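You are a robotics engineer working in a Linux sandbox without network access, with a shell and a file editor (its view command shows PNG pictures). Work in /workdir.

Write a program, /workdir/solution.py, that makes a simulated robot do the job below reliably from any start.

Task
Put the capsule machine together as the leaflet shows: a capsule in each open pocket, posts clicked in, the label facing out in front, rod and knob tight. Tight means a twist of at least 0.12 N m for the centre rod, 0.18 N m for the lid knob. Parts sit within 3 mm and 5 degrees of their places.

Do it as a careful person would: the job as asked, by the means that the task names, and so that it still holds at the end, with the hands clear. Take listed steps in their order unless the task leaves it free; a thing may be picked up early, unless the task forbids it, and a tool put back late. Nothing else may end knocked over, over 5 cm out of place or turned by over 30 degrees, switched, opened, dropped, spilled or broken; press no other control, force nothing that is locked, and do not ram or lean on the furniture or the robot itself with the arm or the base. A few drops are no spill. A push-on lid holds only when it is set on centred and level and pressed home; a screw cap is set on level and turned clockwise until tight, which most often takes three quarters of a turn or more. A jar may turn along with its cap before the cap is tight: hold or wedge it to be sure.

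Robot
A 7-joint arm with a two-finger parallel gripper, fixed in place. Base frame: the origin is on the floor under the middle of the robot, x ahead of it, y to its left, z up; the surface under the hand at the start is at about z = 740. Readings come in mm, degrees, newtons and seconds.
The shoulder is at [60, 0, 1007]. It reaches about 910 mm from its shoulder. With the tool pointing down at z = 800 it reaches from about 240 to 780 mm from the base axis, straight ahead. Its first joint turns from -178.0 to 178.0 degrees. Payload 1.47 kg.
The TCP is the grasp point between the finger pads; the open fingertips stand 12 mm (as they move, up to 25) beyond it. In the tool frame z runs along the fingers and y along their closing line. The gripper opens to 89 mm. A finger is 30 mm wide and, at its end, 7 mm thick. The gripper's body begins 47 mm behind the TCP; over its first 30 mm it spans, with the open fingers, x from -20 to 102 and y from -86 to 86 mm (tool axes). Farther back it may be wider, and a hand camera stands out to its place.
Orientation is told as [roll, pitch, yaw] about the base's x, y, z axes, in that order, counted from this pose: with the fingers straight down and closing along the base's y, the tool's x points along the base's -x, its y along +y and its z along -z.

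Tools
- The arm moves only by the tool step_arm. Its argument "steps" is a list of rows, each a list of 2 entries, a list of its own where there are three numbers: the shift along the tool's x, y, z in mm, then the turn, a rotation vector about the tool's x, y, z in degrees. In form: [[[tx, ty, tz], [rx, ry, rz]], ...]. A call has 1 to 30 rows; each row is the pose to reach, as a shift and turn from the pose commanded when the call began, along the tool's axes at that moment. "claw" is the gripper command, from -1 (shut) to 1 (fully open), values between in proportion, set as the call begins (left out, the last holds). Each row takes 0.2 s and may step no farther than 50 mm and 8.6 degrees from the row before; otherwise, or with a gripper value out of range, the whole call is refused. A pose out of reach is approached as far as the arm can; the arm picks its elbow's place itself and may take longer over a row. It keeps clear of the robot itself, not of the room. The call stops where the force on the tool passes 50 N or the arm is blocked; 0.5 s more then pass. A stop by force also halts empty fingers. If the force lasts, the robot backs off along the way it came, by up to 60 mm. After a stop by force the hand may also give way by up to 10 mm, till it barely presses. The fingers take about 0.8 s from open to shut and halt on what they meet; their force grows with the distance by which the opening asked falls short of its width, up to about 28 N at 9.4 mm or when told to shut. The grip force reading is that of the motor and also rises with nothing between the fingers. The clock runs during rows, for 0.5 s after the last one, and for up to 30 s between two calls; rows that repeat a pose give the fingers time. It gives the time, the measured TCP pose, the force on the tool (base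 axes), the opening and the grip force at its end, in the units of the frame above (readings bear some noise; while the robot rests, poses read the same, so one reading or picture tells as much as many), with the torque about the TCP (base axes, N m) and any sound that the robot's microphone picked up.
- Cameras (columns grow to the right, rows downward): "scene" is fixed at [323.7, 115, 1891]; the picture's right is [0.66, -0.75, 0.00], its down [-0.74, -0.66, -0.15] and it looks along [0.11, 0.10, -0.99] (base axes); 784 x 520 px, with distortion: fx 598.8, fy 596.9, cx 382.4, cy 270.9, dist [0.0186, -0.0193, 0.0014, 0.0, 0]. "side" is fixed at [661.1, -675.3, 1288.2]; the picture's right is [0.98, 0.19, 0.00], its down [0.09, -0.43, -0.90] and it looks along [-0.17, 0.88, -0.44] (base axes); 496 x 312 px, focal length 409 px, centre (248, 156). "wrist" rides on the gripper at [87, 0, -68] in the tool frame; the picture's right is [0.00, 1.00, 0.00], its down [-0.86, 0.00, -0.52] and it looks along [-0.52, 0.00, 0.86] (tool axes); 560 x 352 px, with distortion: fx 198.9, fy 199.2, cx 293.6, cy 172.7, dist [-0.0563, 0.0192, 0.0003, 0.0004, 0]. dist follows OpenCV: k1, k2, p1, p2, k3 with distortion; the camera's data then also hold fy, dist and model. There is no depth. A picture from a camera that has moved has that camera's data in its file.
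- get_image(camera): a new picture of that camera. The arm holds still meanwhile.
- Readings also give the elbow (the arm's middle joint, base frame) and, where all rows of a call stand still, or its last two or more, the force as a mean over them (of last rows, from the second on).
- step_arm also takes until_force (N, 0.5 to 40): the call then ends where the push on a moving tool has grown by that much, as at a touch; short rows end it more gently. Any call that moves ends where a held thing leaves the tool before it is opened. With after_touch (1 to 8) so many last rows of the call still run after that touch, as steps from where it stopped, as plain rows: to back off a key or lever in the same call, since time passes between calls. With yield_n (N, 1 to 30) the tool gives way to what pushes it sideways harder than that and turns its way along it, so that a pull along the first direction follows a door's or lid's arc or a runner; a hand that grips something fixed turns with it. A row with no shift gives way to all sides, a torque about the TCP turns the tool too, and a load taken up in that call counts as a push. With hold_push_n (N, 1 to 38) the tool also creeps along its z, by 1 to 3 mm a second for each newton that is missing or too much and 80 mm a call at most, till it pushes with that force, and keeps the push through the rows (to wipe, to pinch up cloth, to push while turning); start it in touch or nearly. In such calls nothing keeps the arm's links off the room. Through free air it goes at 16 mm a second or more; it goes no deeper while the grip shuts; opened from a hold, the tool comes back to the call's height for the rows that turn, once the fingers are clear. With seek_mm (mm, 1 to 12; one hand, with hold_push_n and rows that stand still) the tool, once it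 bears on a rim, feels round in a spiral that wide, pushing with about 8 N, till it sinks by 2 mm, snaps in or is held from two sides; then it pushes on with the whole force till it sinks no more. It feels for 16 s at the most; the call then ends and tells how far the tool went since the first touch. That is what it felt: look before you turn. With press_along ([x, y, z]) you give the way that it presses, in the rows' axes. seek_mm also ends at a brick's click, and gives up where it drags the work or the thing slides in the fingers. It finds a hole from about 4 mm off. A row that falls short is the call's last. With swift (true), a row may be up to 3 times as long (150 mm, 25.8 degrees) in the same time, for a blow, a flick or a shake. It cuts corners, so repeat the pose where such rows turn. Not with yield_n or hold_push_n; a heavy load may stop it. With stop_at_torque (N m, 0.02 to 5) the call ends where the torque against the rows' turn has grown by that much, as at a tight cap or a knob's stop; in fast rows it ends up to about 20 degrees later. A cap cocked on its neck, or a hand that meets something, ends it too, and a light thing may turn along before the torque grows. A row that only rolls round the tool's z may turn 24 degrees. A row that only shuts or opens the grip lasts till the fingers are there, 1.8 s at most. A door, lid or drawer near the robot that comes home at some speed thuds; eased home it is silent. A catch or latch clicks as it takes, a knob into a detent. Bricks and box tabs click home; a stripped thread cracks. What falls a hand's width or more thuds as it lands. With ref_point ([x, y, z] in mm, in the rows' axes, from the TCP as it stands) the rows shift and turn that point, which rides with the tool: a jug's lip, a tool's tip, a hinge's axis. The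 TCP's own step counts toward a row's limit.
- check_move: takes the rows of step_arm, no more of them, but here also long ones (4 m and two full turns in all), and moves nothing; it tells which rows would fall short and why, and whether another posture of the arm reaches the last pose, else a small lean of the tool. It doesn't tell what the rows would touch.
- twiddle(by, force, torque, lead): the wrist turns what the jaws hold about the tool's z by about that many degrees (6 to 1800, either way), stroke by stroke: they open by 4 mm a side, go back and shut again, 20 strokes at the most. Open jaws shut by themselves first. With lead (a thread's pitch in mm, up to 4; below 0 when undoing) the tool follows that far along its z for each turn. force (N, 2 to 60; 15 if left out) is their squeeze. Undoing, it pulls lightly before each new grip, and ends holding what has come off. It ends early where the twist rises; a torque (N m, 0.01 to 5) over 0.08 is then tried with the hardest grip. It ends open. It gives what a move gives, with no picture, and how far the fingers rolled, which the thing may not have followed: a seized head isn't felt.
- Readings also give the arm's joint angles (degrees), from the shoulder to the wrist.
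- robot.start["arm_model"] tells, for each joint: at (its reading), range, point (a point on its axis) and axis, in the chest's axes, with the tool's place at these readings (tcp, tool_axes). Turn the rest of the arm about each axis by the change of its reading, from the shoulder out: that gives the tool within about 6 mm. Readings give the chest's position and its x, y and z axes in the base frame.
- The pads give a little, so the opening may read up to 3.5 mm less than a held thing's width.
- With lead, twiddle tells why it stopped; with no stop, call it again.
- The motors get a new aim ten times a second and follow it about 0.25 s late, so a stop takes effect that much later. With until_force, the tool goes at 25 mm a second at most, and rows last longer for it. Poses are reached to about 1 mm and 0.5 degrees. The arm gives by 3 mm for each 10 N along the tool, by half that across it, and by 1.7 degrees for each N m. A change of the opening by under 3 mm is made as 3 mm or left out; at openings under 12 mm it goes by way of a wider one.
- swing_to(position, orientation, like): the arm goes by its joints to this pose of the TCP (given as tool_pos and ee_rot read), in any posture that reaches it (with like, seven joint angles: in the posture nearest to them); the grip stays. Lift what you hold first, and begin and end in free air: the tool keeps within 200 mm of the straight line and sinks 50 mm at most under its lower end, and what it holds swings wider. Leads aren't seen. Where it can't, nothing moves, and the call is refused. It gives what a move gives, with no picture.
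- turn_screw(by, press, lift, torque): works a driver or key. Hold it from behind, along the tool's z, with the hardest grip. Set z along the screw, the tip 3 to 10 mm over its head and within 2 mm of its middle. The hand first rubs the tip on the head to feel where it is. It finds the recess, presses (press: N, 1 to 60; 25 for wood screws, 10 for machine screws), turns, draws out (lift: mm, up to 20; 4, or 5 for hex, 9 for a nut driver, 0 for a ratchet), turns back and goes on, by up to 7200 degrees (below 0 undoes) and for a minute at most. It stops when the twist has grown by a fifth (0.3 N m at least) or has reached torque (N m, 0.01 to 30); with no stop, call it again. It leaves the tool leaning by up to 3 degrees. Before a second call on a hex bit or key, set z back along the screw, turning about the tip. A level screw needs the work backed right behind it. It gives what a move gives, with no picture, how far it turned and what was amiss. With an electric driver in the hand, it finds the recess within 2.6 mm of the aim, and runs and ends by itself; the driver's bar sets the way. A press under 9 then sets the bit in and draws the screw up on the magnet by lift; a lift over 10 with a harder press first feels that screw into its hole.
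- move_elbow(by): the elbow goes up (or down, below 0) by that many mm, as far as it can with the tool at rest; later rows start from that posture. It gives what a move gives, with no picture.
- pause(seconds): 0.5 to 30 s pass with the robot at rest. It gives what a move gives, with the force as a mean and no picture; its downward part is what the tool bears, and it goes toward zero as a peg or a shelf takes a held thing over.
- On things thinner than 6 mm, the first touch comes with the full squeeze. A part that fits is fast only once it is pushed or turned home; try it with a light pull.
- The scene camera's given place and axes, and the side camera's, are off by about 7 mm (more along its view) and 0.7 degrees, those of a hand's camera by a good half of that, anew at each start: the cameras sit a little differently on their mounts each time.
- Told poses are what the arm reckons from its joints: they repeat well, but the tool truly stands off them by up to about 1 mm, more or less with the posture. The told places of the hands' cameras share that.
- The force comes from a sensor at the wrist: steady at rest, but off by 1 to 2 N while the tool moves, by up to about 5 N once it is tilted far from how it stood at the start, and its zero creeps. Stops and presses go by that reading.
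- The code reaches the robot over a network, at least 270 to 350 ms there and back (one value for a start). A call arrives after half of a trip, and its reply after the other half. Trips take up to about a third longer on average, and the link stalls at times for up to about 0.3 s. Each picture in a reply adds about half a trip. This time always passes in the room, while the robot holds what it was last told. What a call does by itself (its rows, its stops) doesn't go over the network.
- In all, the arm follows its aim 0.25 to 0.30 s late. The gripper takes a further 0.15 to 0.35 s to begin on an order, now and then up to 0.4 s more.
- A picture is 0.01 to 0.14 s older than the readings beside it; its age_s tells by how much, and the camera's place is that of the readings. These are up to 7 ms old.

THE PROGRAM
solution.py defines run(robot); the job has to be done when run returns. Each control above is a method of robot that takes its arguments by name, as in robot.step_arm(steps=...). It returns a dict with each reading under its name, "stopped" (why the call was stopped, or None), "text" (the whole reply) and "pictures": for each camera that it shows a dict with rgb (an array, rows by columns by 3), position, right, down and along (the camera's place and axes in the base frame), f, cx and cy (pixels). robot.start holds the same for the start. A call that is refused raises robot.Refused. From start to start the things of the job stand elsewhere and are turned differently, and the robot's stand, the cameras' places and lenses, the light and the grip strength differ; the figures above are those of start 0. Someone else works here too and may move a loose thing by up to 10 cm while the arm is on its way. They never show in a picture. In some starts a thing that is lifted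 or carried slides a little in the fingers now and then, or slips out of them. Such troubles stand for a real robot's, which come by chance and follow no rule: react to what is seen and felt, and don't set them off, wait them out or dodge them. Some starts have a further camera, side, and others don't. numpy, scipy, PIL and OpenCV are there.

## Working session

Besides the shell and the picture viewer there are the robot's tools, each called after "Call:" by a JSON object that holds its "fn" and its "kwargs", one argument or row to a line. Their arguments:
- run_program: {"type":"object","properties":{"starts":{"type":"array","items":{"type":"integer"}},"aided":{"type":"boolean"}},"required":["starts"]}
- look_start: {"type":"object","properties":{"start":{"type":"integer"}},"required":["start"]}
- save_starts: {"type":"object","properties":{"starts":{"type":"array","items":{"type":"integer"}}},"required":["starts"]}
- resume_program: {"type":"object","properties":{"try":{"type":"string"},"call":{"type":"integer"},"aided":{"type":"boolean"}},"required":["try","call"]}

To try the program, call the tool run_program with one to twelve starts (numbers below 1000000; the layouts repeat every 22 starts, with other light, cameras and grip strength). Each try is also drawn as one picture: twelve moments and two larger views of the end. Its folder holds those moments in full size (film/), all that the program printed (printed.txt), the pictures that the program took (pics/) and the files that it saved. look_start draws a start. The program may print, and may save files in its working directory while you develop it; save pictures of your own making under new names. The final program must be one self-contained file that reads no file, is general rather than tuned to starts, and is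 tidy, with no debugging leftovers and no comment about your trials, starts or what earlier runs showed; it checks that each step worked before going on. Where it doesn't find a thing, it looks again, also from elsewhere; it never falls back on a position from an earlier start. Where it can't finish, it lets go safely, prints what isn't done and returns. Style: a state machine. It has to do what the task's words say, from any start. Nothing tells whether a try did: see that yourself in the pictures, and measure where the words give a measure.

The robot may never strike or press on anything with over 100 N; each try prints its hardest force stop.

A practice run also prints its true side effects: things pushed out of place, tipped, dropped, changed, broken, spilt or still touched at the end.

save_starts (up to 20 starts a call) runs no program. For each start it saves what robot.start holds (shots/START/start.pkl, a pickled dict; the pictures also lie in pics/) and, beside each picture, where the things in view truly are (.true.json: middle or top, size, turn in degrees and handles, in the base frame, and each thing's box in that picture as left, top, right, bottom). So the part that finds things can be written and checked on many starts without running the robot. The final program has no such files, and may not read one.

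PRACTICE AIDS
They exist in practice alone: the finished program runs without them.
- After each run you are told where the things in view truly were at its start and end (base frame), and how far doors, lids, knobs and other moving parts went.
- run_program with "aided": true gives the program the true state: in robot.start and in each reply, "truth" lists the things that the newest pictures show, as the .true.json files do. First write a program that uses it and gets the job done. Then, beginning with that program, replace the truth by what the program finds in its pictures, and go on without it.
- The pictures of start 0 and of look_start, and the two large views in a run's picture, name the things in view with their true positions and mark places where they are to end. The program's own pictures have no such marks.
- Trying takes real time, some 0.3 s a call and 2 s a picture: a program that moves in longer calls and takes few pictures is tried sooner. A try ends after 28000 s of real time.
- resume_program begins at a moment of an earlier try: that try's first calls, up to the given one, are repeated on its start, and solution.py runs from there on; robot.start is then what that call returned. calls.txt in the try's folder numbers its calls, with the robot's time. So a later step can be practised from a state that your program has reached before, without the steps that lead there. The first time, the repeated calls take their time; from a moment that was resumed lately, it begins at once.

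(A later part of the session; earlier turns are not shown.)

```bash
cd /workdir && ls dev dev/src && wc -l dev/src/* && cat dev/src/7_job.py
```

```text
dev:
a.py
b0.py
build.py
cal0.npy
cam.py
crop.py
debug.py
ed.py
ev.py
kin.py
leaflet.png
lg.sh
lg2.sh
lib0.py
m1.py
m2.py
m3.py
m4.py
m5.py
m6.py
m7.py
m8.py
meas.py
mk.sh
mont.py
names.py
ov.py
p0.pkl
sec.sh
slips.py
sr.py
src
src_v1
src_v2
src_v3
t1.py
t10.py
t2.py
t3.py
t4.py
t5.py
t6.py
t7.py
t8.py
t9.py
truth.py
x1.py
x2.py
x3.py

dev/src:
1_geom.py
2_models.py
3_vision.py
4_find.py
5_arm.py
6_plan.py
7_job.py
    93 dev/src/1_geom.py
   227 dev/src/2_models.py
   346 dev/src/3_vision.py
   230 dev/src/4_find.py
   233 dev/src/5_arm.py
   197 dev/src/6_plan.py
   834 dev/src/7_job.py
  2160 total
# ---------------------------------------------------------------- the parts and where they are

DECK_TOP = 99.0
THREAD_PITCH = 1.0
SEEN = 0.45    # the least quality of a fit that counts where a thing is expected
SURE = 0.6     # and where it is not


class Part:
    def __init__(self, name, shape, place=None, slot=None, base=None, symmetry=None):
        self.name, self.shape = name, shape
        self.place = place    # where it belongs, in the body's frame
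        self.seat = place     # where it was seen to sit, in the body's frame
        self.slot = slot      # where it waits, in the rack's frame
        self.base = base      # the part with some play that it goes onto
        self.symmetry = shape.symmetry if symmetry is None else symmetry
        self.pose = None      # in the base frame, while it is not in the machine
        self.seated = False
        self.done = False


def leaflet_order():
    deck = Part("deck plate", DECK, frame(z=DECK_TOP - 5))
    wheel = Part("capsule wheel", WHEEL, frame(z=DECK_TOP), base=deck)
    rod = Part("centre rod", ROD, frame(z=71), ROD_SLOT, base=deck)
    return [
        Part("coin drawer", DRAWER, frame(-32, -12, 10)),
        Part("coin mechanism", MECHANISM, frame(-30, -72.6, 42)),
        deck,
        wheel,
        Part("brush plate", BRUSH, frame(38, 0, DECK_TOP), base=deck),
        *[Part(f"capsule {i}", CAPSULE, frame(*POCKETS[i], DECK_TOP), base=wheel) for i in (1, 2, 3)],
        rod,
        *[Part(f"post {i + 1}", POST, frame(*SOCKETS[i], 88), POST_SLOTS[i]) for i in range(4)],
        Part("front pane", PANE, frame(0, -71, 100), PANE_SLOTS[0], symmetry=1),
        *[Part(f"plain pane {i}", PANE, frame(yaw=90 * i) @ frame(0, -71, 100), PANE_SLOTS[i])
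          for i in (1, 2, 3)],
        Part("lid", LID, frame(z=193), symmetry=2),
        Part("lid knob", KNOB, frame(z=218.6), base=rod),
    ]


def stands_on_table(pose):
    return tilt_of(pose) < 4 and abs(pose[2, 3] - TABLE) < 2.5


class Scene:
    """What is known about the things on the table."""

    def __init__(self):
        self.table = None
        self.body, self.leaflet = Part("machine body", BODY), Part("leaflet", LEAFLET)
        self.rack = Part("rack", RACK)
        self.parts = leaflet_order()
        self.everything = [self.body, self.leaflet, self.rack, Part("brush stand", STAND), *self.parts]

    def things(self, *left_out):
        return [(p.shape, self.body.pose @ p.seat if p.seated else p.pose)
                for p in self.everything if p.pose is not None and p not in left_out]

    def place_of(self, part):
        play = part.base.seat @ inverse(part.base.place) if part.base else np.eye(4)
        return self.body.pose @ play @ part.place

    def slots_for(self, part):
        return [self.rack.pose @ p.slot for p in self.parts if p.shape is part.shape and p.slot is not None]

    def in_rack(self, part, pose):
        return tilt_of(pose) < 10 and any(gap(pose, slot)[0] < 6 for slot in self.slots_for(part))

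    def free_slots(self, part):
        taken = [rider.pose for rider in self.riders(self.rack) if rider is not part]
        return [slot for slot in self.slots_for(part) if all(gap(slot, pose)[0] > 6 for pose in taken)]

    def riders(self, thing):
        if thing is self.rack:
            return [p for p in self.parts if not p.seated and p.pose is not None and self.in_rack(p, p.pose)]
        return [p for p in self.parts if p.seated and thing is self.body]

    def put(self, thing, pose):
        """Notes a thing's new pose; what stands in the rack goes along with it."""
        if thing is self.rack and thing.pose is not None:
            pose = min(look_alikes(pose, 2), key=lambda alike: gap(alike, thing.pose)[1])
            for rider in self.riders(thing):
                rider.pose = pose @ inverse(thing.pose) @ rider.pose
        thing.pose = pose

    def take_stock(self, pictures, shapes=tuple(PATCHES), left_out=None):
        """Finds whatever stands on the table and does not show clearly where it is believed to be."""
        for shape, thing in itertools.product(shapes, self.everything):
            if thing.shape is not shape or thing.seated or thing is left_out or (shape is BODY and self.is_covered()):
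                continue
            others, quality = self.things(thing, left_out, *self.riders(thing)), 0.0
            if thing.pose is not None:
                views = by_view(pictures, thing.pose[:3, 3])
                pose, quality = locate(views, shape, [thing.pose], 6, others=others) if views else (thing.pose, 1.0)
                if quality > SEEN and (thing is not self.body or gap(pose, thing.pose)[0] > 2):
                    self.put(thing, pose)
            found = sightings(pictures, shape, self.table, others) if quality < 0.8 else []
            if found and found[0][1] > quality + 0.15: log(f"stock {thing.name} {quality:.2f} {show(found[0][0])} q {[round(q, 2) for _, q in found[:3]]}")  #D
            if found and found[0][1] > max(SEEN, quality + 0.15):
                self.put(thing, facing_front(pictures, found[0][0]) if thing is self.body else found[0][0])

    def is_covered(self):
        return any(part.seated for part in self.parts if part.shape is LID)

    def fill_rack(self, pictures):
        """Tells from the label, if that shows, which way the rack stands and where its contents are."""
        options = list(itertools.product(look_alikes(self.rack.pose, 2), PANE_SLOTS, look_alikes(np.eye(4), 2)))
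        shares = [label_share(pictures, rack @ slot @ turn) for rack, slot, turn in options]
        log(f"label {np.argmax(shares)} {np.sort(np.round(shares, 2))[-2:]}")  #D
        if max(shares) < 0.15:
            return False
        self.rack.pose, slot, turn = options[np.argmax(shares)]
        slots = [slot @ turn, *(other for other in PANE_SLOTS if other is not slot)]
        for pane, slot in zip((p for p in self.parts if p.shape is PANE), slots):
            pane.slot = slot
        for part in self.parts:
            if part.slot is not None:
                part.pose = self.rack.pose @ part.slot
        return True

    def track(self, thing, pictures, part):
        """Follows small shifts of the body or the rack; tells whether it is still there, as far as that shows."""
        if self.is_covered() or (part.shape is LID and len(pictures) == 1):
            return True
        pose, quality = refine(pictures, BODY if thing is self.body else SLOTTED_RACK, thing.pose,
                               (2, 2, 0, 0, 0, 1), self.things(thing), reaches=(5, 3, 2, 1.5, 1.2))
        log(f"body q {quality:.2f} {thing.name} {show(inverse(thing.pose) @ pose)}")  #D
        is_there = quality > (SEEN if thing is self.body else SURE)
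        if is_there:
            self.put(thing, pose)
        return is_there or len(by_view(pictures, thing.pose[:3, 3] + thing.shape.height * UP)) == 0

    def measure(self, pictures, part, guess):
        """Fits a loose part near a pose, with as much freedom as its way of resting leaves it."""
        shape, others = part.shape, self.things(part)
        if part.slot is not None and tilt_of(guess) < 9:
            level = TABLE + part.slot[2, 3] if self.in_rack(part, guess) else guess[2, 3]
            foot = frame(*carry(guess, [0, 0, 7])[:2], level + 7, yaw_of(guess))
            if shape is PANE:
                leaning = [foot @ frame(roll=lean) @ frame(z=-7) for lean in np.arange(-8, 8.1, 0.5)]
                starts, spread = search(pictures[0], shape, leaning, 1, 8), (2, 0.7, 0, 1, 0, 1)
            else:
                starts, spread = [foot @ frame(z=-7)], (3, 3, 0, 1, 1, 2)
                starts += [start for picture in pictures for start in search(picture, shape, starts, 9)]
            pose, quality = max((refine(pictures, shape, start, spread, others, foot, (2, 1.5, 1.2, 1.2))
                                 for start in starts), key=lambda fit: fit[1], default=(guess, 0.0))
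            if shape is not PANE:
                pose = frame(*carry(pose, [0, 0, shape.height - 13])[:2], level, yaw_of(pose))
        else:
            level = stands_on_table(guess) and shape is not BRUSH
            start = frame(*guess[:2, 3], TABLE, yaw_of(guess)) if level else guess
            middle = frame(*carry(start, shape.middle))
            starts = [middle @ frame(yaw=turn) @ inverse(middle) @ start for turn in (0, -5, 5, -10, 10)]
            pose, quality = locate(pictures, shape, starts, 8, ON_TABLE if level else ANY_WAY, others)
        if len(pictures) > 1:
            free, support = refine(pictures, shape, pose, (4, 4, 4, 3, 3, 3), others, reaches=(5, 4, 3, 2, 1.5, 1.2))
            support *= colour_worth(pictures, shape, free, others)
            pose, quality = (free, support) if support > max(quality + 0.15, SURE) else (pose, quality)
        if not part.symmetry:
            pose = pose @ frame(yaw=yaw_of(inverse(pose) @ guess))
        return pose, quality

    def sits_in_place(self, pictures, part):
        """Whether the pictures show a part at its place; if so, notes just how it sits."""
        place, proud = self.place_of(part), HANDLING[part.shape].proud
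        spread, others = (2, 2, 0, 0, 0, 3 * bool(part.symmetry)), self.things(part)
        starts = [shifted(place, rise * UP) for rise in np.linspace(proud, 0, int(proud / 2) + 1)]
        starts += search(pictures[0], part.shape, starts, 3)
        pose, quality = max((refine(pictures, part.shape, start, spread, others) for start in starts),
                            key=lambda fit: fit[1] - 0.03 * np.linalg.norm((fit[0] - place)[:2, 3]))
        log(f"placed q {quality:.2f} {show(inverse(place) @ pose)}", pictures, [(part.shape, pose)])  #D
        pose[2, 3] = place[2, 3]
        distance, angle = gap(pose, place)
        quality *= colour_worth(pictures, part.shape, pose, others) > 0.5
        part.seated = quality > (SURE if part.shape is PANE else SEEN) and distance < 3 + bool(proud) and angle < 6
        if part.seated:
            part.seat, part.pose = inverse(self.body.pose) @ pose, pose
        return part.seated

    def likeliest(self, pictures, part, guesses, decoys):
        """The best fit near any of guesses. Edges of other things don't count, nor do poses within them."""
        shape, others = part.shape, self.things(part)
        rests = {picture: unexplained(picture, others, self.table) for picture in pictures}
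        best = None, 0.0
        for guess in guesses:
            views = by_view(pictures, carry(guess, shape.middle))[:3]
            if not views:
                continue
            pose, quality = self.measure(views, part, guess)
            views = [rests[view] for view in views]
            quality = min(quality, 0.05 + refine(views, shape, pose, (0.1, 0.1, 0, 0, 0, 0), others, reaches=(1.2,))[1])
            points = [carry(pose, visible_edges(p, shape, pose, others)[0]) for p in views]
            own = np.concatenate([p.lookup(p.clear, p.project(shown)) for p, shown in zip(views, points)])
            quality *= min(1.0, own.sum() / (0.3 * len(own) + 10))
            if not self.in_rack(part, pose) and gap(pose, self.place_of(part))[0] > 10:
                skin = carry(pose, shape.skin)
                support = min(distance_to(skin, others, 30).min(), skin[:, 2].min() - TABLE)
                quality *= np.interp(support, [-6, -2, 8, 20], [0.3, 1, 1, 0.3])
            quality *= 0.7 ** sum(np.linalg.norm(carry(pose, shape.middle) - decoy) < 10 for decoy in decoys)
            best = max(best, (pose, quality), key=lambda fit: fit[1])
        return best

    def seek(self, close, wide, part, near, decoys, random):
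        """The likeliest pose of a part that may be anywhere, but most likely near a point, and its quality."""
        pictures = close + wide
        for rider in self.riders(self.rack):
            views = by_view(pictures, carry(rider.pose, rider.shape.middle))[:3]
            pose, quality = self.measure(views, rider, rider.pose) if views and rider is not part else (None, 0.0)
            if quality > SEEN and self.in_rack(rider, pose):
                rider.pose = pose
        shape, others = part.shape, self.things(part)
        guesses = [shifted(self.place_of(part), HANDLING[shape].proud * UP), *self.free_slots(part)]
        if part.pose is not None:
            guesses.append(part.pose)
        if part.slot is None:
            guesses += [pose for pose, _ in sightings(pictures, shape, self.table, others)[:3]]
        pose, quality = self.likeliest(pictures, part, guesses, decoys)
        trail = f"{quality:.2f}"  #D
        grid = table_grid(self.table, 10, 15)
        nearby = [(close, grid[np.linalg.norm((grid - near)[:, :2], axis=1) < 150])] if close else []
        for views, seeds in (*nearby, (wide, grid)):
            if quality < 0.75 and len(seeds):
                hunted = self.likeliest(pictures, part, hunt(views, shape, seeds, self.table, others, random), decoys)
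                trail += f" {hunted[1]:.2f}"  #D
                pose, quality = hunted if hunted[1] > quality + 0.05 else (pose, quality)
        log(f"search {trail} {pose is not None and show(pose)}", pictures, [(shape, pose)] * (pose is not None))  #D
        return pose, quality

    def way_round(self, pictures, part):
        """Which way round a found part lies, and the quality of the fit."""
        pose, quality = self.likeliest(pictures, part, flips(part.shape, part.pose), [])
        if part.shape is PANE and pose is not None:
            worth = (lambda flip: label_match(pictures, flip)) if part.symmetry == 1 else (lambda flip: flip[2, 2])
            pose = max(flips(PANE, pose), key=worth)
        log(f"confirm {quality:.2f} {pose is not None and show(pose)}", pictures, [(part.shape, pose)] * (pose is not None))  #D
        return pose, quality

# ---------------------------------------------------------------- the state machine

PATIENCE = 10    # setbacks with one part before the job is given up
HOVER = 16.0    # height over the first rim at which a carried part is measured
PECKS = [np.zeros(3), *(radius * heading(360 * k / count + 180 * (k % 2))
                        for radius, count in ((0.9, 4), (1.5, 8), (2.4, 12)) for k in range(count))]


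class Job:
    """Each state is a method that returns the next state; a Setback leads to the state recover."""
< truncated lines 319-619 >
...     """Feels whether the part has gone all the way in."""
        self.misfit = self.feel_top() > 2.5
        self.withdraw(20)
        if self.misfit:
            raise Setback("it does not go all the way in")
        return self.read_label if self.part.shape is PANE and self.part.symmetry == 1 else self.next_part

    def read_label(self):
        pane, things = self.part.pose, self.scene.things()
        pictures = [self.arm.look_at(carry(pane, LABEL.mean(0)), 200, yaw_of(side) + 90, things)
                    for side in look_alikes(pane, 2)]
        outward, inward = (label_match(pictures, side) for side in look_alikes(pane, 2))
        log(f"reads {outward:.2f} {inward:.2f}", pictures, [(PANE, pane)])  #D
        self.misfit = inward > outward + 0.2
        if self.misfit:
            raise Setback("its label faces in")
        return self.next_part

    def click(self):
        """Presses on the post with the shut fingers, harder step by step, till it is heard to click."""
        arm = self.arm
        before = self.feel_top()
        for _ in range(12):
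            if "snap" in arm.sounds or "click" in arm.sounds or arm.reply["ft_force"][2] > 40:
                break
            arm.move(shifted(arm.aim, -3 * UP), 1.5)
        log(f"press F {arm.reply['ft_force']} {arm.pose[2, 3]:.1f} {arm.sounds}")  #D
        after = self.feel_top(again=True)
        self.withdraw(20)
        if after > 2.5 or not ("snap" in arm.sounds or "click" in arm.sounds or after < max(before - 1, 0.8)):
            self.misfit = after > 4 or self.setbacks % 2 == 1
            raise Setback("it does not click in")
        return self.next_part

    def screw(self):
        """Turns the rod or the knob by its top, stroke by stroke, till it is hard to turn."""
        part, arm, handling = self.part, self.arm, HANDLING[self.part.shape]
        if arm.gripped:
            self.let_go()
            part.seated = True
        else:
            rise = self.feel_top()
            self.withdraw(20)
            self.take_in_place(grips(part.shape)[:1], rise)
        for _ in range(int(handling.proud / THREAD_PITCH / 2.5) + 3):
            arm.call("twiddle", by=900, lead=THREAD_PITCH, torque=handling.torque)
            log(f"twiddle {arm.pose[2, 3]:.1f} {extra(arm.reply)}")  #D
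            if arm.stopped:
                break
        verdict = arm.stopped
        arm.set_jaws(self.grip.loose)
        self.withdraw(self.grip.depth + 20)
        self.scene.track(self.scene.body, [arm.picture()], part)
        rise = self.feel_top()
        self.withdraw(20)
        if rise > 2.2:
            self.take_in_place(grips(part.shape)[:1], rise)
            self.misfit = bool(verdict) or rise > handling.proud - 1
            if verdict:
                arm.call("twiddle", by=-900, lead=-THREAD_PITCH)
            raise Setback("it does not screw down")
        return self.tighten

    def tighten(self):
        """Gives the last twist in small steps, and measures it at rest. The rod's thin shaft would
        slip in the fingers, so it is taken by its collar."""
        arm, shape = self.arm, self.part.shape
        asked = HANDLING[shape].torque
        collar = [Grip(ROD, frame(z=72, pitch=tilt), 22, -np.sign(tilt) * 9, 6) for tilt in (-40, -50, 55)]
        self.grip, pose = self.station(collar if shape is ROD else grips(shape)[:9], 0)
        self.reach_round(pose, self.grip)
        axis = frame(*carry(arm.pose, self.grip.pinch[:3, 3]))
        zero, torques = arm.torque_about(axis), [0.0]
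        self.shut_on(self.grip)
        while len(torques) < 30 and min(torques[-2:]) < asked + 0.06 and torques[-1] < asked + 0.12:
            arm.follow([axis @ frame(yaw=-turn) @ inverse(axis) @ arm.aim for turn in (0.5, 1, 1)])
            torques.append(arm.torque_about(axis) - zero)
        arm.set_jaws(self.grip.loose)
        torque = max(torques) - max(arm.torque_about(axis) - zero, 0)
        log(f"torques {np.round(torques, 2).tolist()} zero {zero:.2f} {arm.torque_about(axis):.2f} -> {torque:.2f}")  #D
        self.withdraw(self.grip.depth + 20)
        if torque < asked + 0.03:
            raise Setback("it is not tight yet")
        print(f"{self.part.name}: tight at {torque:.2f} N m")
        return self.next_part

    def recover(self):
        """With the part in hand, tries once more and then puts it back; else draws back and looks anew."""
        arm = self.arm
        if arm.gripped:
            self.mishaps += 1
            if self.mishaps > 1 or self.setbacks > PATIENCE:
                self.aside = self.resting_place()
            if self.mishaps < 5 and self.setbacks < PATIENCE + 3:
                return self.bring
            arm.move(shifted(arm.aim, (TABLE - arm.aim[2, 3]) * UP), 4, until_force=4)
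        if self.held is not None:
            self.let_go()
        if arm.opening < WIDE_OPEN - 5:
            arm.set_jaws(max(arm.opening + 7, 14))
            self.withdraw(45)
        if self.setbacks > PATIENCE:
            return self.finish
        return self.survey if self.part is None else self.find

    def finish(self):
        pose = self.arm.raised(self.arm.aim, TABLE + 380)[0]
        if pose is not None:
            self.arm.move(pose)

    # ---- what the states share

    def sweep(self):
        """Pictures of the whole table from high up, from a little elsewhere after each setback."""
        arm = self.arm
        overview = Picture(self.robot.start["pictures"]["scene"], Camera())
        green = overview.on_level(np.argwhere(overview.colours["green"])[::20, ::-1], TABLE)
        ahead = np.percentile(arm.kinematics.azimuth(green), [3, 97]).mean() + (0, 8, -8)[self.setbacks % 3]
        side = np.copysign(36, arm.kinematics.azimuth(arm.pose[:3, 3]) - ahead)
        pictures = []
        for azimuth in (ahead + side, ahead, ahead - side):
            eye = arm.kinematics.shoulder + 475 * heading(azimuth)
            pose = frame(*eye[:2], TABLE + 440, azimuth + 180, 33) @ POINT_DOWN @ frame(*-arm.camera.mount[:3, 3])
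            room = room_for(hand(WIDE_OPEN).skin, [pose], self.scene.things())[0]
            arm.travel(shifted(pose, max(TRAVEL_ROOM + 5 - room, 0) * UP), self.scene.things())
            pictures.append(arm.picture())
        return pictures

    def look_around(self, point, distance, turns):
        facing = self.arm.kinematics.azimuth(point) + 180
        return [self.arm.look_at(point, distance, facing + turn, self.scene.things(), pitches=(15, 0, 30, 50, 70))
                for turn in turns]

    def look_closely(self):
        spot = grounded([self.last_seen], self.scene.things(self.part))[0] + 20 * UP
        return self.look_around(spot, 250, 25 * (self.setbacks % 3 - 1) + np.array([100, 0, -100]))

    def sits_right(self, pictures):
        """Whether close pictures show the part in its place after all."""
        part, scene = self.part, self.scene
        part.seated = False
        top = carry(scene.place_of(part), part.shape.height * UP)
        views = [p for p in by_view(pictures, top) if np.linalg.norm((p.pose[:3, 3] - top)[:2]) < 170]
        return (len(views) > 1 and scene.track(scene.body, views, part)
                and not self.misfit and scene.sits_in_place(views, part))

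    def stopovers(self):
        """Poses at which the part may be put down: in the rack, standing and lying."""
        part, scene, kinematics = self.part, self.scene, self.arm.kinematics
        slots = [pose for slot in scene.free_slots(part) for pose in look_alikes(slot, part.shape.symmetry)]
        points = free_spots(scene.table, kinematics.shoulder, scene.things(part), part.pose[:3, 3])
        standing = [laid_on(part.shape, point, frame(yaw=yaw)) for point in points for yaw in range(0, 360, 45)]
        lying = [laid_on(part.shape, point, frame(yaw=kinematics.azimuth(point) + yaw, pitch=90) @ frame(yaw=side))
                 for yaw, point, side in itertools.product((45, -45, 0, 90, -90), points, range(0, 360, 90))
                 if side * (part.shape.symmetry or 4) < 360]
        return slots, standing * (part.slot is None), lying * (part.shape is not PANE)

    def plan(self, options):
        """Chooses a grip that leads to the part's place or, failing that, to a spot for a better grip."""
        part, kinematics, handling = self.part, self.arm.kinematics, HANDLING[self.part.shape]
        place, others = self.scene.place_of(part), self.scene.things(part)
        slots, standing, lying = self.stopovers()

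        def choice(some, source, targets, rise=handling.draw + 5):
            return targets and choose_grip(kinematics, part.shape, some, look_alikes(source, part.symmetry),
                                           targets, rise, others)

        def upright_choice(some, source):
            return (choice(some, source, look_alikes(place, part.symmetry), handling.catches[0] + HOVER)
                    or choice(some, source, slots) or choice(some, source, standing))

        chosen = upright_choice(options, part.pose)
        if not chosen:
            options = [grip for grip in options if choice([grip], part.pose, look_alikes(part.pose, part.symmetry))]
            legs = (choice(options, part.pose, [pose]) for pose in lying)
            chosen = next((leg for leg in legs if leg and upright_choice(grips(part.shape), leg[2])), None)
        if chosen:
            self.grip, part.pose, target = chosen
            self.turn, self.aside = inverse(place) @ target, target if gap(place, target)[0] > 1 else None
            log(f"plan grip {show(self.grip.tool @ POINT_DOWN)} pinch {self.grip.pinch[[0, 2], 3].round()} {'' if self.aside is None else show(target)}")  #D
        return bool(chosen)

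    def resting_place(self):
        """Where to put down a part that does not go in; after a failure there, anywhere in the open."""
        part, scene, kinematics = self.part, self.scene, self.arm.kinematics
        others, rise = scene.things(part), HANDLING[part.shape].draw + 5
        for poses in itertools.islice(filter(None, self.stopovers()), self.mishaps // 4, None):
            pose = best_station(kinematics, poses, self.grip, self.grip.loose, rise, others)[1]
            if pose is not None:
                return pose
        return laid_on(part.shape, free_spots(scene.table, kinematics.shoulder, others, part.pose[:3, 3])[0], self.source)

    def can_raise_at(self, wall):
        grip, scene, kinematics = grips(PANE)[0], self.scene, self.arm.kinematics
        ground = carry(wall, [[x, y, 5] for x, y in itertools.product((-66, 0, 66), (-20, -80, -140))])
        raised = look_alikes(wall @ RAISED_PANE, 2)
        pose = best_station(kinematics, raised, grip, RAISING_OPENING, 25, scene.things(self.part))[1]
        return (pose is not None and min(inside(scene.table, point) for point in ground) > 0
                and distance_to(ground, scene.things(self.part, scene.rack)).min() > 20
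                and kinematics.solve([raising_pose(wall, pose @ grip.tool, *RAISING_WAY[0])])[1][0] > 2)

    def goal(self):
        return self.scene.place_of(self.part) @ self.turn if self.aside is None else self.aside

    def catches(self):
        handling = HANDLING[self.part.shape]
        return handling.catches if self.aside is None else (handling.draw - 12,)

    def reach_round(self, pose, grip):
        """Slides the open fingers onto a part at a pose."""
        arm, tool = self.arm, pose @ grip.tool
        arm.set_jaws(grip.wide)
        arm.travel(tool @ frame(z=-grip.depth - 12), self.scene.things())
        if not arm.move(tool, 4, until_force=6) and gap(arm.pose, tool)[0] > 3:
            raise Setback("the fingers ran into something")

    def shut_on(self, grip):
        self.arm.set_jaws(0)
        if abs(self.arm.opening - grip.width) > 1.5 + 0.05 * grip.width:
            raise Setback(f"the fingers shut to {self.arm.opening} mm instead of {grip.width} mm")

    def close_on(self, pose, grip):
        self.reach_round(pose, grip)
        self.shut_on(grip)

    def station(self, options, rise):
        """The first of some grips that reaches the part in its place, and the part's pose for it."""
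        poses = look_alikes(shifted(self.scene.body.pose @ self.part.seat, rise * UP), self.part.symmetry)
        for grip in options:
            pose = best_station(self.arm.kinematics, poses, grip, grip.wide, 15, self.scene.things(self.part))[1]
            if pose is not None:
                return grip, pose
        raise Setback("it cannot be reached in its place")

    def take_in_place(self, options, rise):
        self.grip, pose = self.station(options, rise)
        self.close_on(pose, self.grip)

    def feel_top(self, again=False):
        """Sets the shut fingertips on the part and tells how far it stands over its place."""
        arm, shape = self.arm, self.part.shape
        if again:
            arm.move(shifted(arm.pose, 4 * UP))
        else:
            self.grip, pose = self.station(fingertips_on(shape), 0)
            arm.set_jaws(0)
            arm.travel(shifted(pose @ self.grip.tool, (HANDLING[shape].proud + 8) * UP), self.scene.things())
        arm.move(shifted(arm.aim, -24 * UP), 1.2, until_force=3.5)
        rise = (arm.pose @ self.grip.pinch - self.scene.place_of(self.part))[2, 3] - shape.height
        log(f"top {rise:.1f} F {arm.reply['ft_force']} lean {tilt_of(arm.pose @ POINT_DOWN):.0f}")  #D
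        if rise < -4:
            raise Setback("it is not in its place")
        return rise

    def sink(self, target, catches, force):
        """Goes down till the push has grown by force, slowly near each rim; tells the height over target."""
        heights = [self.arm.aim[2, 3] - target[2, 3]]
        while heights[-1] > -8:
            near_rim = abs(np.r_[catches, HANDLING[self.part.shape].proud] - heights[-1] + 3).min() < 6
            heights.append(heights[-1] - (1.5 if near_rim else 4))
        if len(heights) > 1:
            self.arm.follow([shifted(target, height * UP) for height in heights[1:]], until_force=force)
        return self.arm.pose[2, 3] - target[2, 3]

    def let_go(self):
        """Notes that the part no longer rides with the hand."""
        self.part.pose = self.arm.pose @ self.held
        self.last_seen = carry(self.part.pose, self.part.shape.middle)
        if not self.arm.gripped:
            self.part.pose = None
        self.arm.gripped, self.held = 0.0, None

    def withdraw(self, distance):
        """Draws the fingers back and opens them wide as soon as there is room."""
        arm = self.arm
        back = arm.aim @ frame(z=-distance)
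        higher = [shifted(back, rise * UP) for rise in range(20, 160, 20)]
        room = room_for(hand(WIDE_OPEN).skin, higher, self.scene.things())
        arm.follow([*between(arm.aim, back, 15, 5), *between(back, higher[np.argmax(room > 5)], 20, 5)])
        arm.set_jaws(WIDE_OPEN)


def run(robot):
    return debug_run(robot)  #D
    Job(robot).run()
```

```bash
cd /workdir && sed -n 238,545p dev/src/7_job.py
```

```text
        return pose, quality

# ---------------------------------------------------------------- the state machine

PATIENCE = 10    # setbacks with one part before the job is given up
HOVER = 16.0    # height over the first rim at which a carried part is measured
PECKS = [np.zeros(3), *(radius * heading(360 * k / count + 180 * (k % 2))
                        for radius, count in ((0.9, 4), (1.5, 8), (2.4, 12)) for k in range(count))]


class Job:
    """Each state is a method that returns the next state; a Setback leads to the state recover."""

    def __init__(self, robot):
        self.robot, self.arm, self.scene = robot, Arm(robot), Scene()
        self.random = np.random.default_rng(0)
        self.part = None         # the part that is being fitted
        self.setbacks = 0        # with this part
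        self.mishaps = 0         # setbacks since it was last picked up
        self.last_seen = None    # a point near which it should be
        self.decoys = []         # points at which something else looked like it
        self.grip = None
        self.held = None         # its pose in the tool's frame
        self.first_held = None   # the same as the fingers shut
        self.wall = None         # the side of the rack at which a flat pane lies
        self.source = None       # the pose from which it was taken
        self.turn = None         # which of its place's look-alike turns it goes to
        self.aside = None        # the pose at which it is put down instead, for a new grip
        self.misfit = False      # it has to come out of its place again

    def run(self):
        state = self.survey
        while state is not None:
            try:
                state = state()
            except (Setback, self.robot.Refused) as trouble:
                log("SETBACK")  #D
                print(f"{self.part.name if self.part else 'survey'}: {trouble}")
                self.setbacks += 1
                state = self.recover if self.setbacks <= PATIENCE + 4 else None
        left = [part.name for part in self.scene.parts if not part.done]
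        print("Not done: " + ", ".join(left) if left else "The capsule machine is assembled.")

    # ---- states

    def survey(self):
        """Looks over the table, calibrates the hand camera on the machine body and finds the parts."""
        arm, scene = self.arm, self.scene
        arm.camera.correction = np.eye(4)
        pictures = self.sweep()
        scene.table = table_outline(pictures)
        if scene.table is None:
            raise Setback("the table does not show")
        found = [fit for picture in pictures for fit in sightings([picture], BODY, scene.table, [])]
        body, support = calibrate(pictures, max(found, key=lambda fit: fit[1])[0]) if found else (None, 0.0)
        if support < SEEN:
            raise Setback("the machine body does not show")
        scene.body.pose = body
        scene.leaflet.pose = find_leaflet(pictures, scene.table, arm.kinematics.shoulder)
        scene.take_stock(pictures, [RACK])
        if scene.rack.pose is None:
            raise Setback("the rack does not show")
        if not scene.fill_rack(pictures):
            loaded = [*scene.things(), (Shape([box(143, 80, 0, 170)]), scene.rack.pose)]
            pictures += [arm.look_at(carry(side, [0, 0, 80]), 300, yaw_of(side) + 90, loaded, pitches=(-20, -10, -30))
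                         for side in look_alikes(scene.rack.pose, 2)]
            if not scene.fill_rack(pictures):
                raise Setback("the label does not show")
        pictures += self.look_around(carry(body, [0, 0, 100]), 200, (135, 45, -45, -135))
        body, support = calibrate(pictures, body)
        if support < 0.6:
            raise Setback("the machine body does not show clearly")
        scene.body.pose = facing_front(pictures, body)
        log(f"calibrated {support:.2f} {show(arm.camera.correction)} body {show(scene.body.pose)} leaflet {scene.leaflet.pose is not None}")  #D
        scene.take_stock(pictures)
        return self.next_part

    def next_part(self):
        if self.part is not None:
            self.part.done = True
        checkpoint(self)  #D
        self.part = next((part for part in self.scene.parts if not part.done), None)
        if self.part is None:
            return self.finish
        log(f"=== {self.part.name}")  #D
        self.setbacks, self.mishaps, self.decoys, self.misfit, self.arm.sounds = 0, 0, [], False, ""
        self.last_seen = None if self.part.pose is None else self.part.pose[:3, 3]
        return self.sight_rod if self.part.shape is KNOB else self.approach

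    def sight_rod(self):
        """Measures where the tip of the rod is, since the rod may lean a little."""
        scene, rod = self.scene, self.part.base
        place = scene.body.pose @ rod.place
        pictures = self.look_around(carry(place, ROD.height * UP), 160, (110, 0, -110))
        fits = [refine(pictures, ROD_TIP, shifted(place, offset), (2, 2, 2, 0, 0, 0), scene.things(rod))
                for offset in [(0, 0), *oblong(1.5, 1.5)]]
        pose, quality = max(fits, key=lambda fit: fit[1])
        log(f"tip q {quality:.2f} {show(inverse(place) @ pose)}", pictures, [(ROD_TIP, pose)])  #D
        if quality > SEEN:
            rod.seat = inverse(scene.body.pose) @ shifted(place, (pose - place)[:2, 3])
        return self.approach

    def find(self):
        """Looks for the part all over the table and where it was last seen, then closely at what is found."""
        part, scene = self.part, self.scene
        wide = self.sweep()
        scene.take_stock(wide, left_out=part)
        if self.last_seen is None:
            glimpses = sightings(wide, part.shape, scene.table, scene.things(part))
            self.last_seen = glimpses[0][0][:3, 3] if glimpses else None
        close = [] if self.last_seen is None else self.look_closely()
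        if self.sits_right(close):
            return self.secure
        part.pose, quality = scene.seek(close, wide, part, self.last_seen, self.decoys, self.random)
        if quality < SEEN - 0.1:
            part.pose = None
            raise Setback("it does not show anywhere")
        middle = carry(part.pose, part.shape.middle)
        if not close or np.linalg.norm((middle - self.last_seen)[:2]) > 50:
            before, self.last_seen = self.last_seen, middle
            close = self.look_closely()
            self.last_seen = before
            if self.sits_right(close):
                return self.secure
        part.pose, quality = scene.way_round(close, part)
        if quality < SURE - 0.01 * self.setbacks:
            part.pose = None
            self.decoys.append(middle)
            raise Setback("what looked like it is something else")
        self.last_seen = middle
        return self.approach

    def approach(self):
        """Measures the part from close by, and plans how to take it."""
        part, arm, scene = self.part, self.arm, self.scene
        if part.pose is None:
            return self.find
        if not self.plan(grips(part.shape)):
            return self.slide
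        tool = part.pose @ self.grip.tool
        point, yaw = carry(tool, self.grip.pinch[:3, 3]), yaw_of(tool @ frame(yaw=90)) - 90
        yaws = [yaw]
        if part.shape is BRUSH or not stands_on_table(part.pose):
            yaws.insert(0, yaw + np.copysign(75, (arm.kinematics.azimuth(point) - yaw) % 360 - 180))
        pictures = [arm.look_at(point, 170, each, scene.things()) for each in yaws][::-1]
        if scene.in_rack(part, part.pose) and not scene.track(scene.rack, pictures, part) and self.setbacks % 3 < 2:
            raise Setback("the rack is not where it was")
        pose, quality = scene.measure(pictures, part, part.pose)
        log(f"close q {quality:.2f} change {show(inverse(part.pose) @ pose)} at {show(pose)}", pictures, [(part.shape, pose)])  #D
        if quality < SEEN + 0.05 - 0.03 * self.setbacks:
            raise Setback("it is not where it was seen")
        distance, angle = gap(part.pose, pose)
        part.pose, self.last_seen = pose, carry(pose, part.shape.middle)
        if (distance > 3 or angle > 4 or tilt_of(pose) > TIPPED) and not self.plan(grips(part.shape)):
            return self.slide
        return self.grasp

    def slide(self):
        """Draws a part that cannot be gripped along by its top: a flat pane to the rack, others into the open."""
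        part, arm, scene = self.part, self.arm, self.scene
        shape, others = part.shape, scene.things(part)
        middle = carry(part.pose, shape.middle)
        spots = free_spots(scene.table, arm.kinematics.shoulder, others, middle, 8)
        is_flat = shape is PANE and abs(part.pose[2, 1]) > 0.7
        if is_flat:
            turns = [flip for flip in flips(PANE, part.pose) if flip[2, 1] * part.pose[2, 1] > 0][:part.symmetry]
            options = list(itertools.product(filter(self.can_raise_at, walls(scene.rack.pose)), turns))
            for wall, pose in options:
                offset = inverse(laid_at(wall, pose, 6)) @ pose
                if (abs(offset[:3, 3]) < (20, 4, 12)).all() and abs(turn_of(offset)).max() < 7:
                    part.pose, self.wall = pose, wall @ frame(carry(inverse(wall), middle)[0])
                    return self.raise_pane
            ways = [sliding_way(shape, pose, laid_at(wall, pose, 6), via) for wall, pose in options
                    for via in (middle, carry(wall, [0, -95, 0]), *spots)]
        else:
            goals = [shifted(part.pose, 70 * unit((spot - middle)[:2])) for spot in spots]
            ways = [sliding_way(shape, part.pose, goal, middle) for goal in goals]
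        skin = carry(part.pose, shape.skin)
        top = middle + 2 * UP if is_flat else skin[skin[:, 2] > skin[:, 2].max() - 3].mean(0)
        opening, push = (70, 20) if is_flat else (0, 4)    # a pane turns only if both fingertips bear on it
        for way in sorted(ways, key=lambda each: hindrance(shape, each, others))[:6]:
            tools = pressing_way(arm.kinematics, way @ inverse(way[0]), top, opening, others)
            if tools is not None:
                break
        else:
            raise Setback("there is no way to grip it")
        log(f"slide {len(way)} hindrance {hindrance(shape, way, others)} to {show(way[-1])}")  #D
        arm.set_jaws(opening)
        arm.travel(shifted(tools[0], 30 * UP), scene.things())
        arm.move(shifted(tools[0], -6 * UP), 2, until_force=3)
        tools = [*[tools[0]] * 5, *tools]
        for first in range(0, len(tools), 30):
            rows = [shifted(tool, (arm.aim - tool)[2, 3] * UP) for tool in tools[first:first + 30]]
            arm.follow(rows, hold_push_n=push)
            log(f"slid {np.round(gap(arm.pose, rows[-1]), 1)} F {arm.reply['ft_force']} M {arm.reply['moment']}")  #D
        part.pose, self.last_seen = way[-1], carry(way[-1], shape.middle)
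        self.withdraw(30)
        raise Setback("it was slid to where it can be gripped")

    def raise_pane(self):
        """Pushes a flat pane against the rack, lifts its top edge with one pad and shuts the fingers on it."""
        part, arm, scene, wall = self.part, self.arm, self.scene, self.wall
        things = scene.things()
        part.pose = wall @ RAISED_PANE @ frame(yaw=180 * (part.pose[2, 1] < 0))
        if not self.plan(grips(PANE)[:2]):
            raise Setback("there is no way to raise it")
        tool = part.pose @ self.grip.tool
        outside = raising_pose(wall, tool, 125, 0, RAISING_WAY[0][2])
        arm.set_jaws(RAISING_OPENING)
        arm.travel(shifted(outside, 12 * UP), things)
        arm.move(shifted(outside, -3 * UP), 0.6, until_force=1.5)
        level = arm.pose[2, 3] + 0.2
        way = [raising_pose(wall, tool, *station) for station in RAISING_WAY]
        for pose in (outside, way[0]):
            pose[2, 3] = level
        arm.move(outside)
        arm.move(way[0], 2, until_force=8)
        log(f"pushed {carry(inverse(wall), arm.pose[:3, 3]).round(1)} F {arm.reply['ft_force']}", [arm.picture()])  #D
        arm.follow([row for a, b in zip(way, [*way[1:], tool]) for row in between(a, b, 3, 2)], until_force=15)
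        log(f"raised {gap(arm.pose, tool)} F {arm.reply['ft_force']}", [arm.picture()], [(PANE, part.pose)])  #D
        self.shut_on(self.grip)
        return self.lift

    def grasp(self):
        """Shuts the fingers on the part. On corners of the lid's ten-sided boss, they go on to its flats."""
        part, arm = self.part, self.arm
        self.close_on(part.pose, self.grip)
        if part.shape is LID and arm.opening > self.grip.width + 1 and self.mishaps < 2:
            self.mishaps += 1
            arm.set_jaws(self.grip.loose)
            self.withdraw(self.grip.depth + 20)
            part.pose = part.pose @ frame(yaw=90)
            return self.approach
        return self.lift

    def lift(self):
        part, arm = self.part, self.arm
        self.source, self.mishaps, self.misfit = part.pose, 0, False
        miss = carry(inverse(arm.pose), (part.pose @ self.grip.tool)[:3, 3])
        self.held = self.first_held = frame(miss[0], 0, miss[2]) @ inverse(self.grip.tool)
        arm.gripped = arm.opening
        log(f"grip w {arm.opening} F {arm.reply['ft_force']} miss {miss.round(1)}")  #D
        if not arm.move(shifted(arm.aim, HANDLING[part.shape].draw * UP), 10):
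            raise Setback("it does not come up")
        return self.bring

    def bring(self):
        """Carries the part over its goal, and measures there how it sits in the hand."""
        part, arm, scene = self.part, self.arm, self.scene
        hover = shifted(self.goal() @ inverse(self.held), (self.catches()[0] + HOVER) * UP)
        arm.travel(hover, scene.things(part), carry(self.held, part.shape.skin))
        picture = arm.picture()
        self.held = fit_in_hand(picture, part.shape, self.first_held, self.grip.pinch, 0.7 if self.mishaps else 2)
        part.pose = picture.tool @ self.held
        if self.aside is None and not scene.track(scene.body, [picture], part):
            self.mishaps += 1
            raise Setback("the machine is not where it was")
        if self.aside is not None and scene.in_rack(part, self.aside):
            slot = inverse(scene.rack.pose) @ self.aside
            scene.track(scene.rack, [picture], part)
            self.aside = scene.rack.pose @ slot
        return self.insert

    def insert(self):
        """Lowers the part by feel; where it catches on a rim, tries again a little to the side."""
        part, arm, handling = self.part, self.arm, HANDLING[self.part.shape]
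        goal, catches = self.goal(), np.array(self.catches())
        slack = max(catches.min() - 15, handling.proud + 3.3 if self.aside is None else 6)
        stretch = (3, 0.7, 0) if part.shape is PANE else (1, 1, 0)
        height = catches[0] + HOVER - 3
        for peck in PECKS[:13 if self.setbacks == 0 else None]:
            target = shifted(goal @ inverse(self.held), carry(frame(yaw=yaw_of(goal)), peck * stretch))
            start = shifted(target, height * UP)
            lifted = shifted(arm.aim, max(start[2, 3] - arm.aim[2, 3], 0) * UP)
            arm.follow([*between(arm.aim, lifted, 10, 5), *between(lifted, start, 10, 3)])
            height = self.sink(target, catches, 4)
            if height > slack and abs(catches - height).min() > 4:
                height = self.sink(target, catches, 11)
            log(f"sunk {show(inverse(goal) @ arm.pose @ self.held)} F {arm.reply['ft_force']} M {arm.reply['moment']}")  #D
            if height < -5:
                raise Setback("it meets nothing where its seat should be")
            if height < slack:
                break
            height += 3.5
        else:
            raise Setback("it does not go in")
        in_line = np.linalg.norm((arm.pose - goal)[:2, 3]) < 2 and tilt_of(arm.pose @ POINT_DOWN) < 2
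        return self.screw if handling.torque and in_line and self.aside is None else self.release

    def release(self):
        self.let_go()
        self.arm.set_jaws(self.grip.loose)
        self.withdraw(self.grip.depth + 20)
        if self.aside is None:
            return self.check
        raise Setback("it was put down for a new grip")

    def check(self):
        """Looks whether the part sits in its place."""
        part, scene = self.part, self.scene
        stopped_short = (part.pose - scene.place_of(part))[2, 3] > 3.5 and not HANDLING[part.shape].proud
        picture = self.arm.picture()
        scene.track(scene.body, [picture], part)
        if not scene.sits_in_place([picture], part):
            raise Setback("it does not show in its place")
        return self.probe if stopped_short else self.secure

    def secure(self):
```

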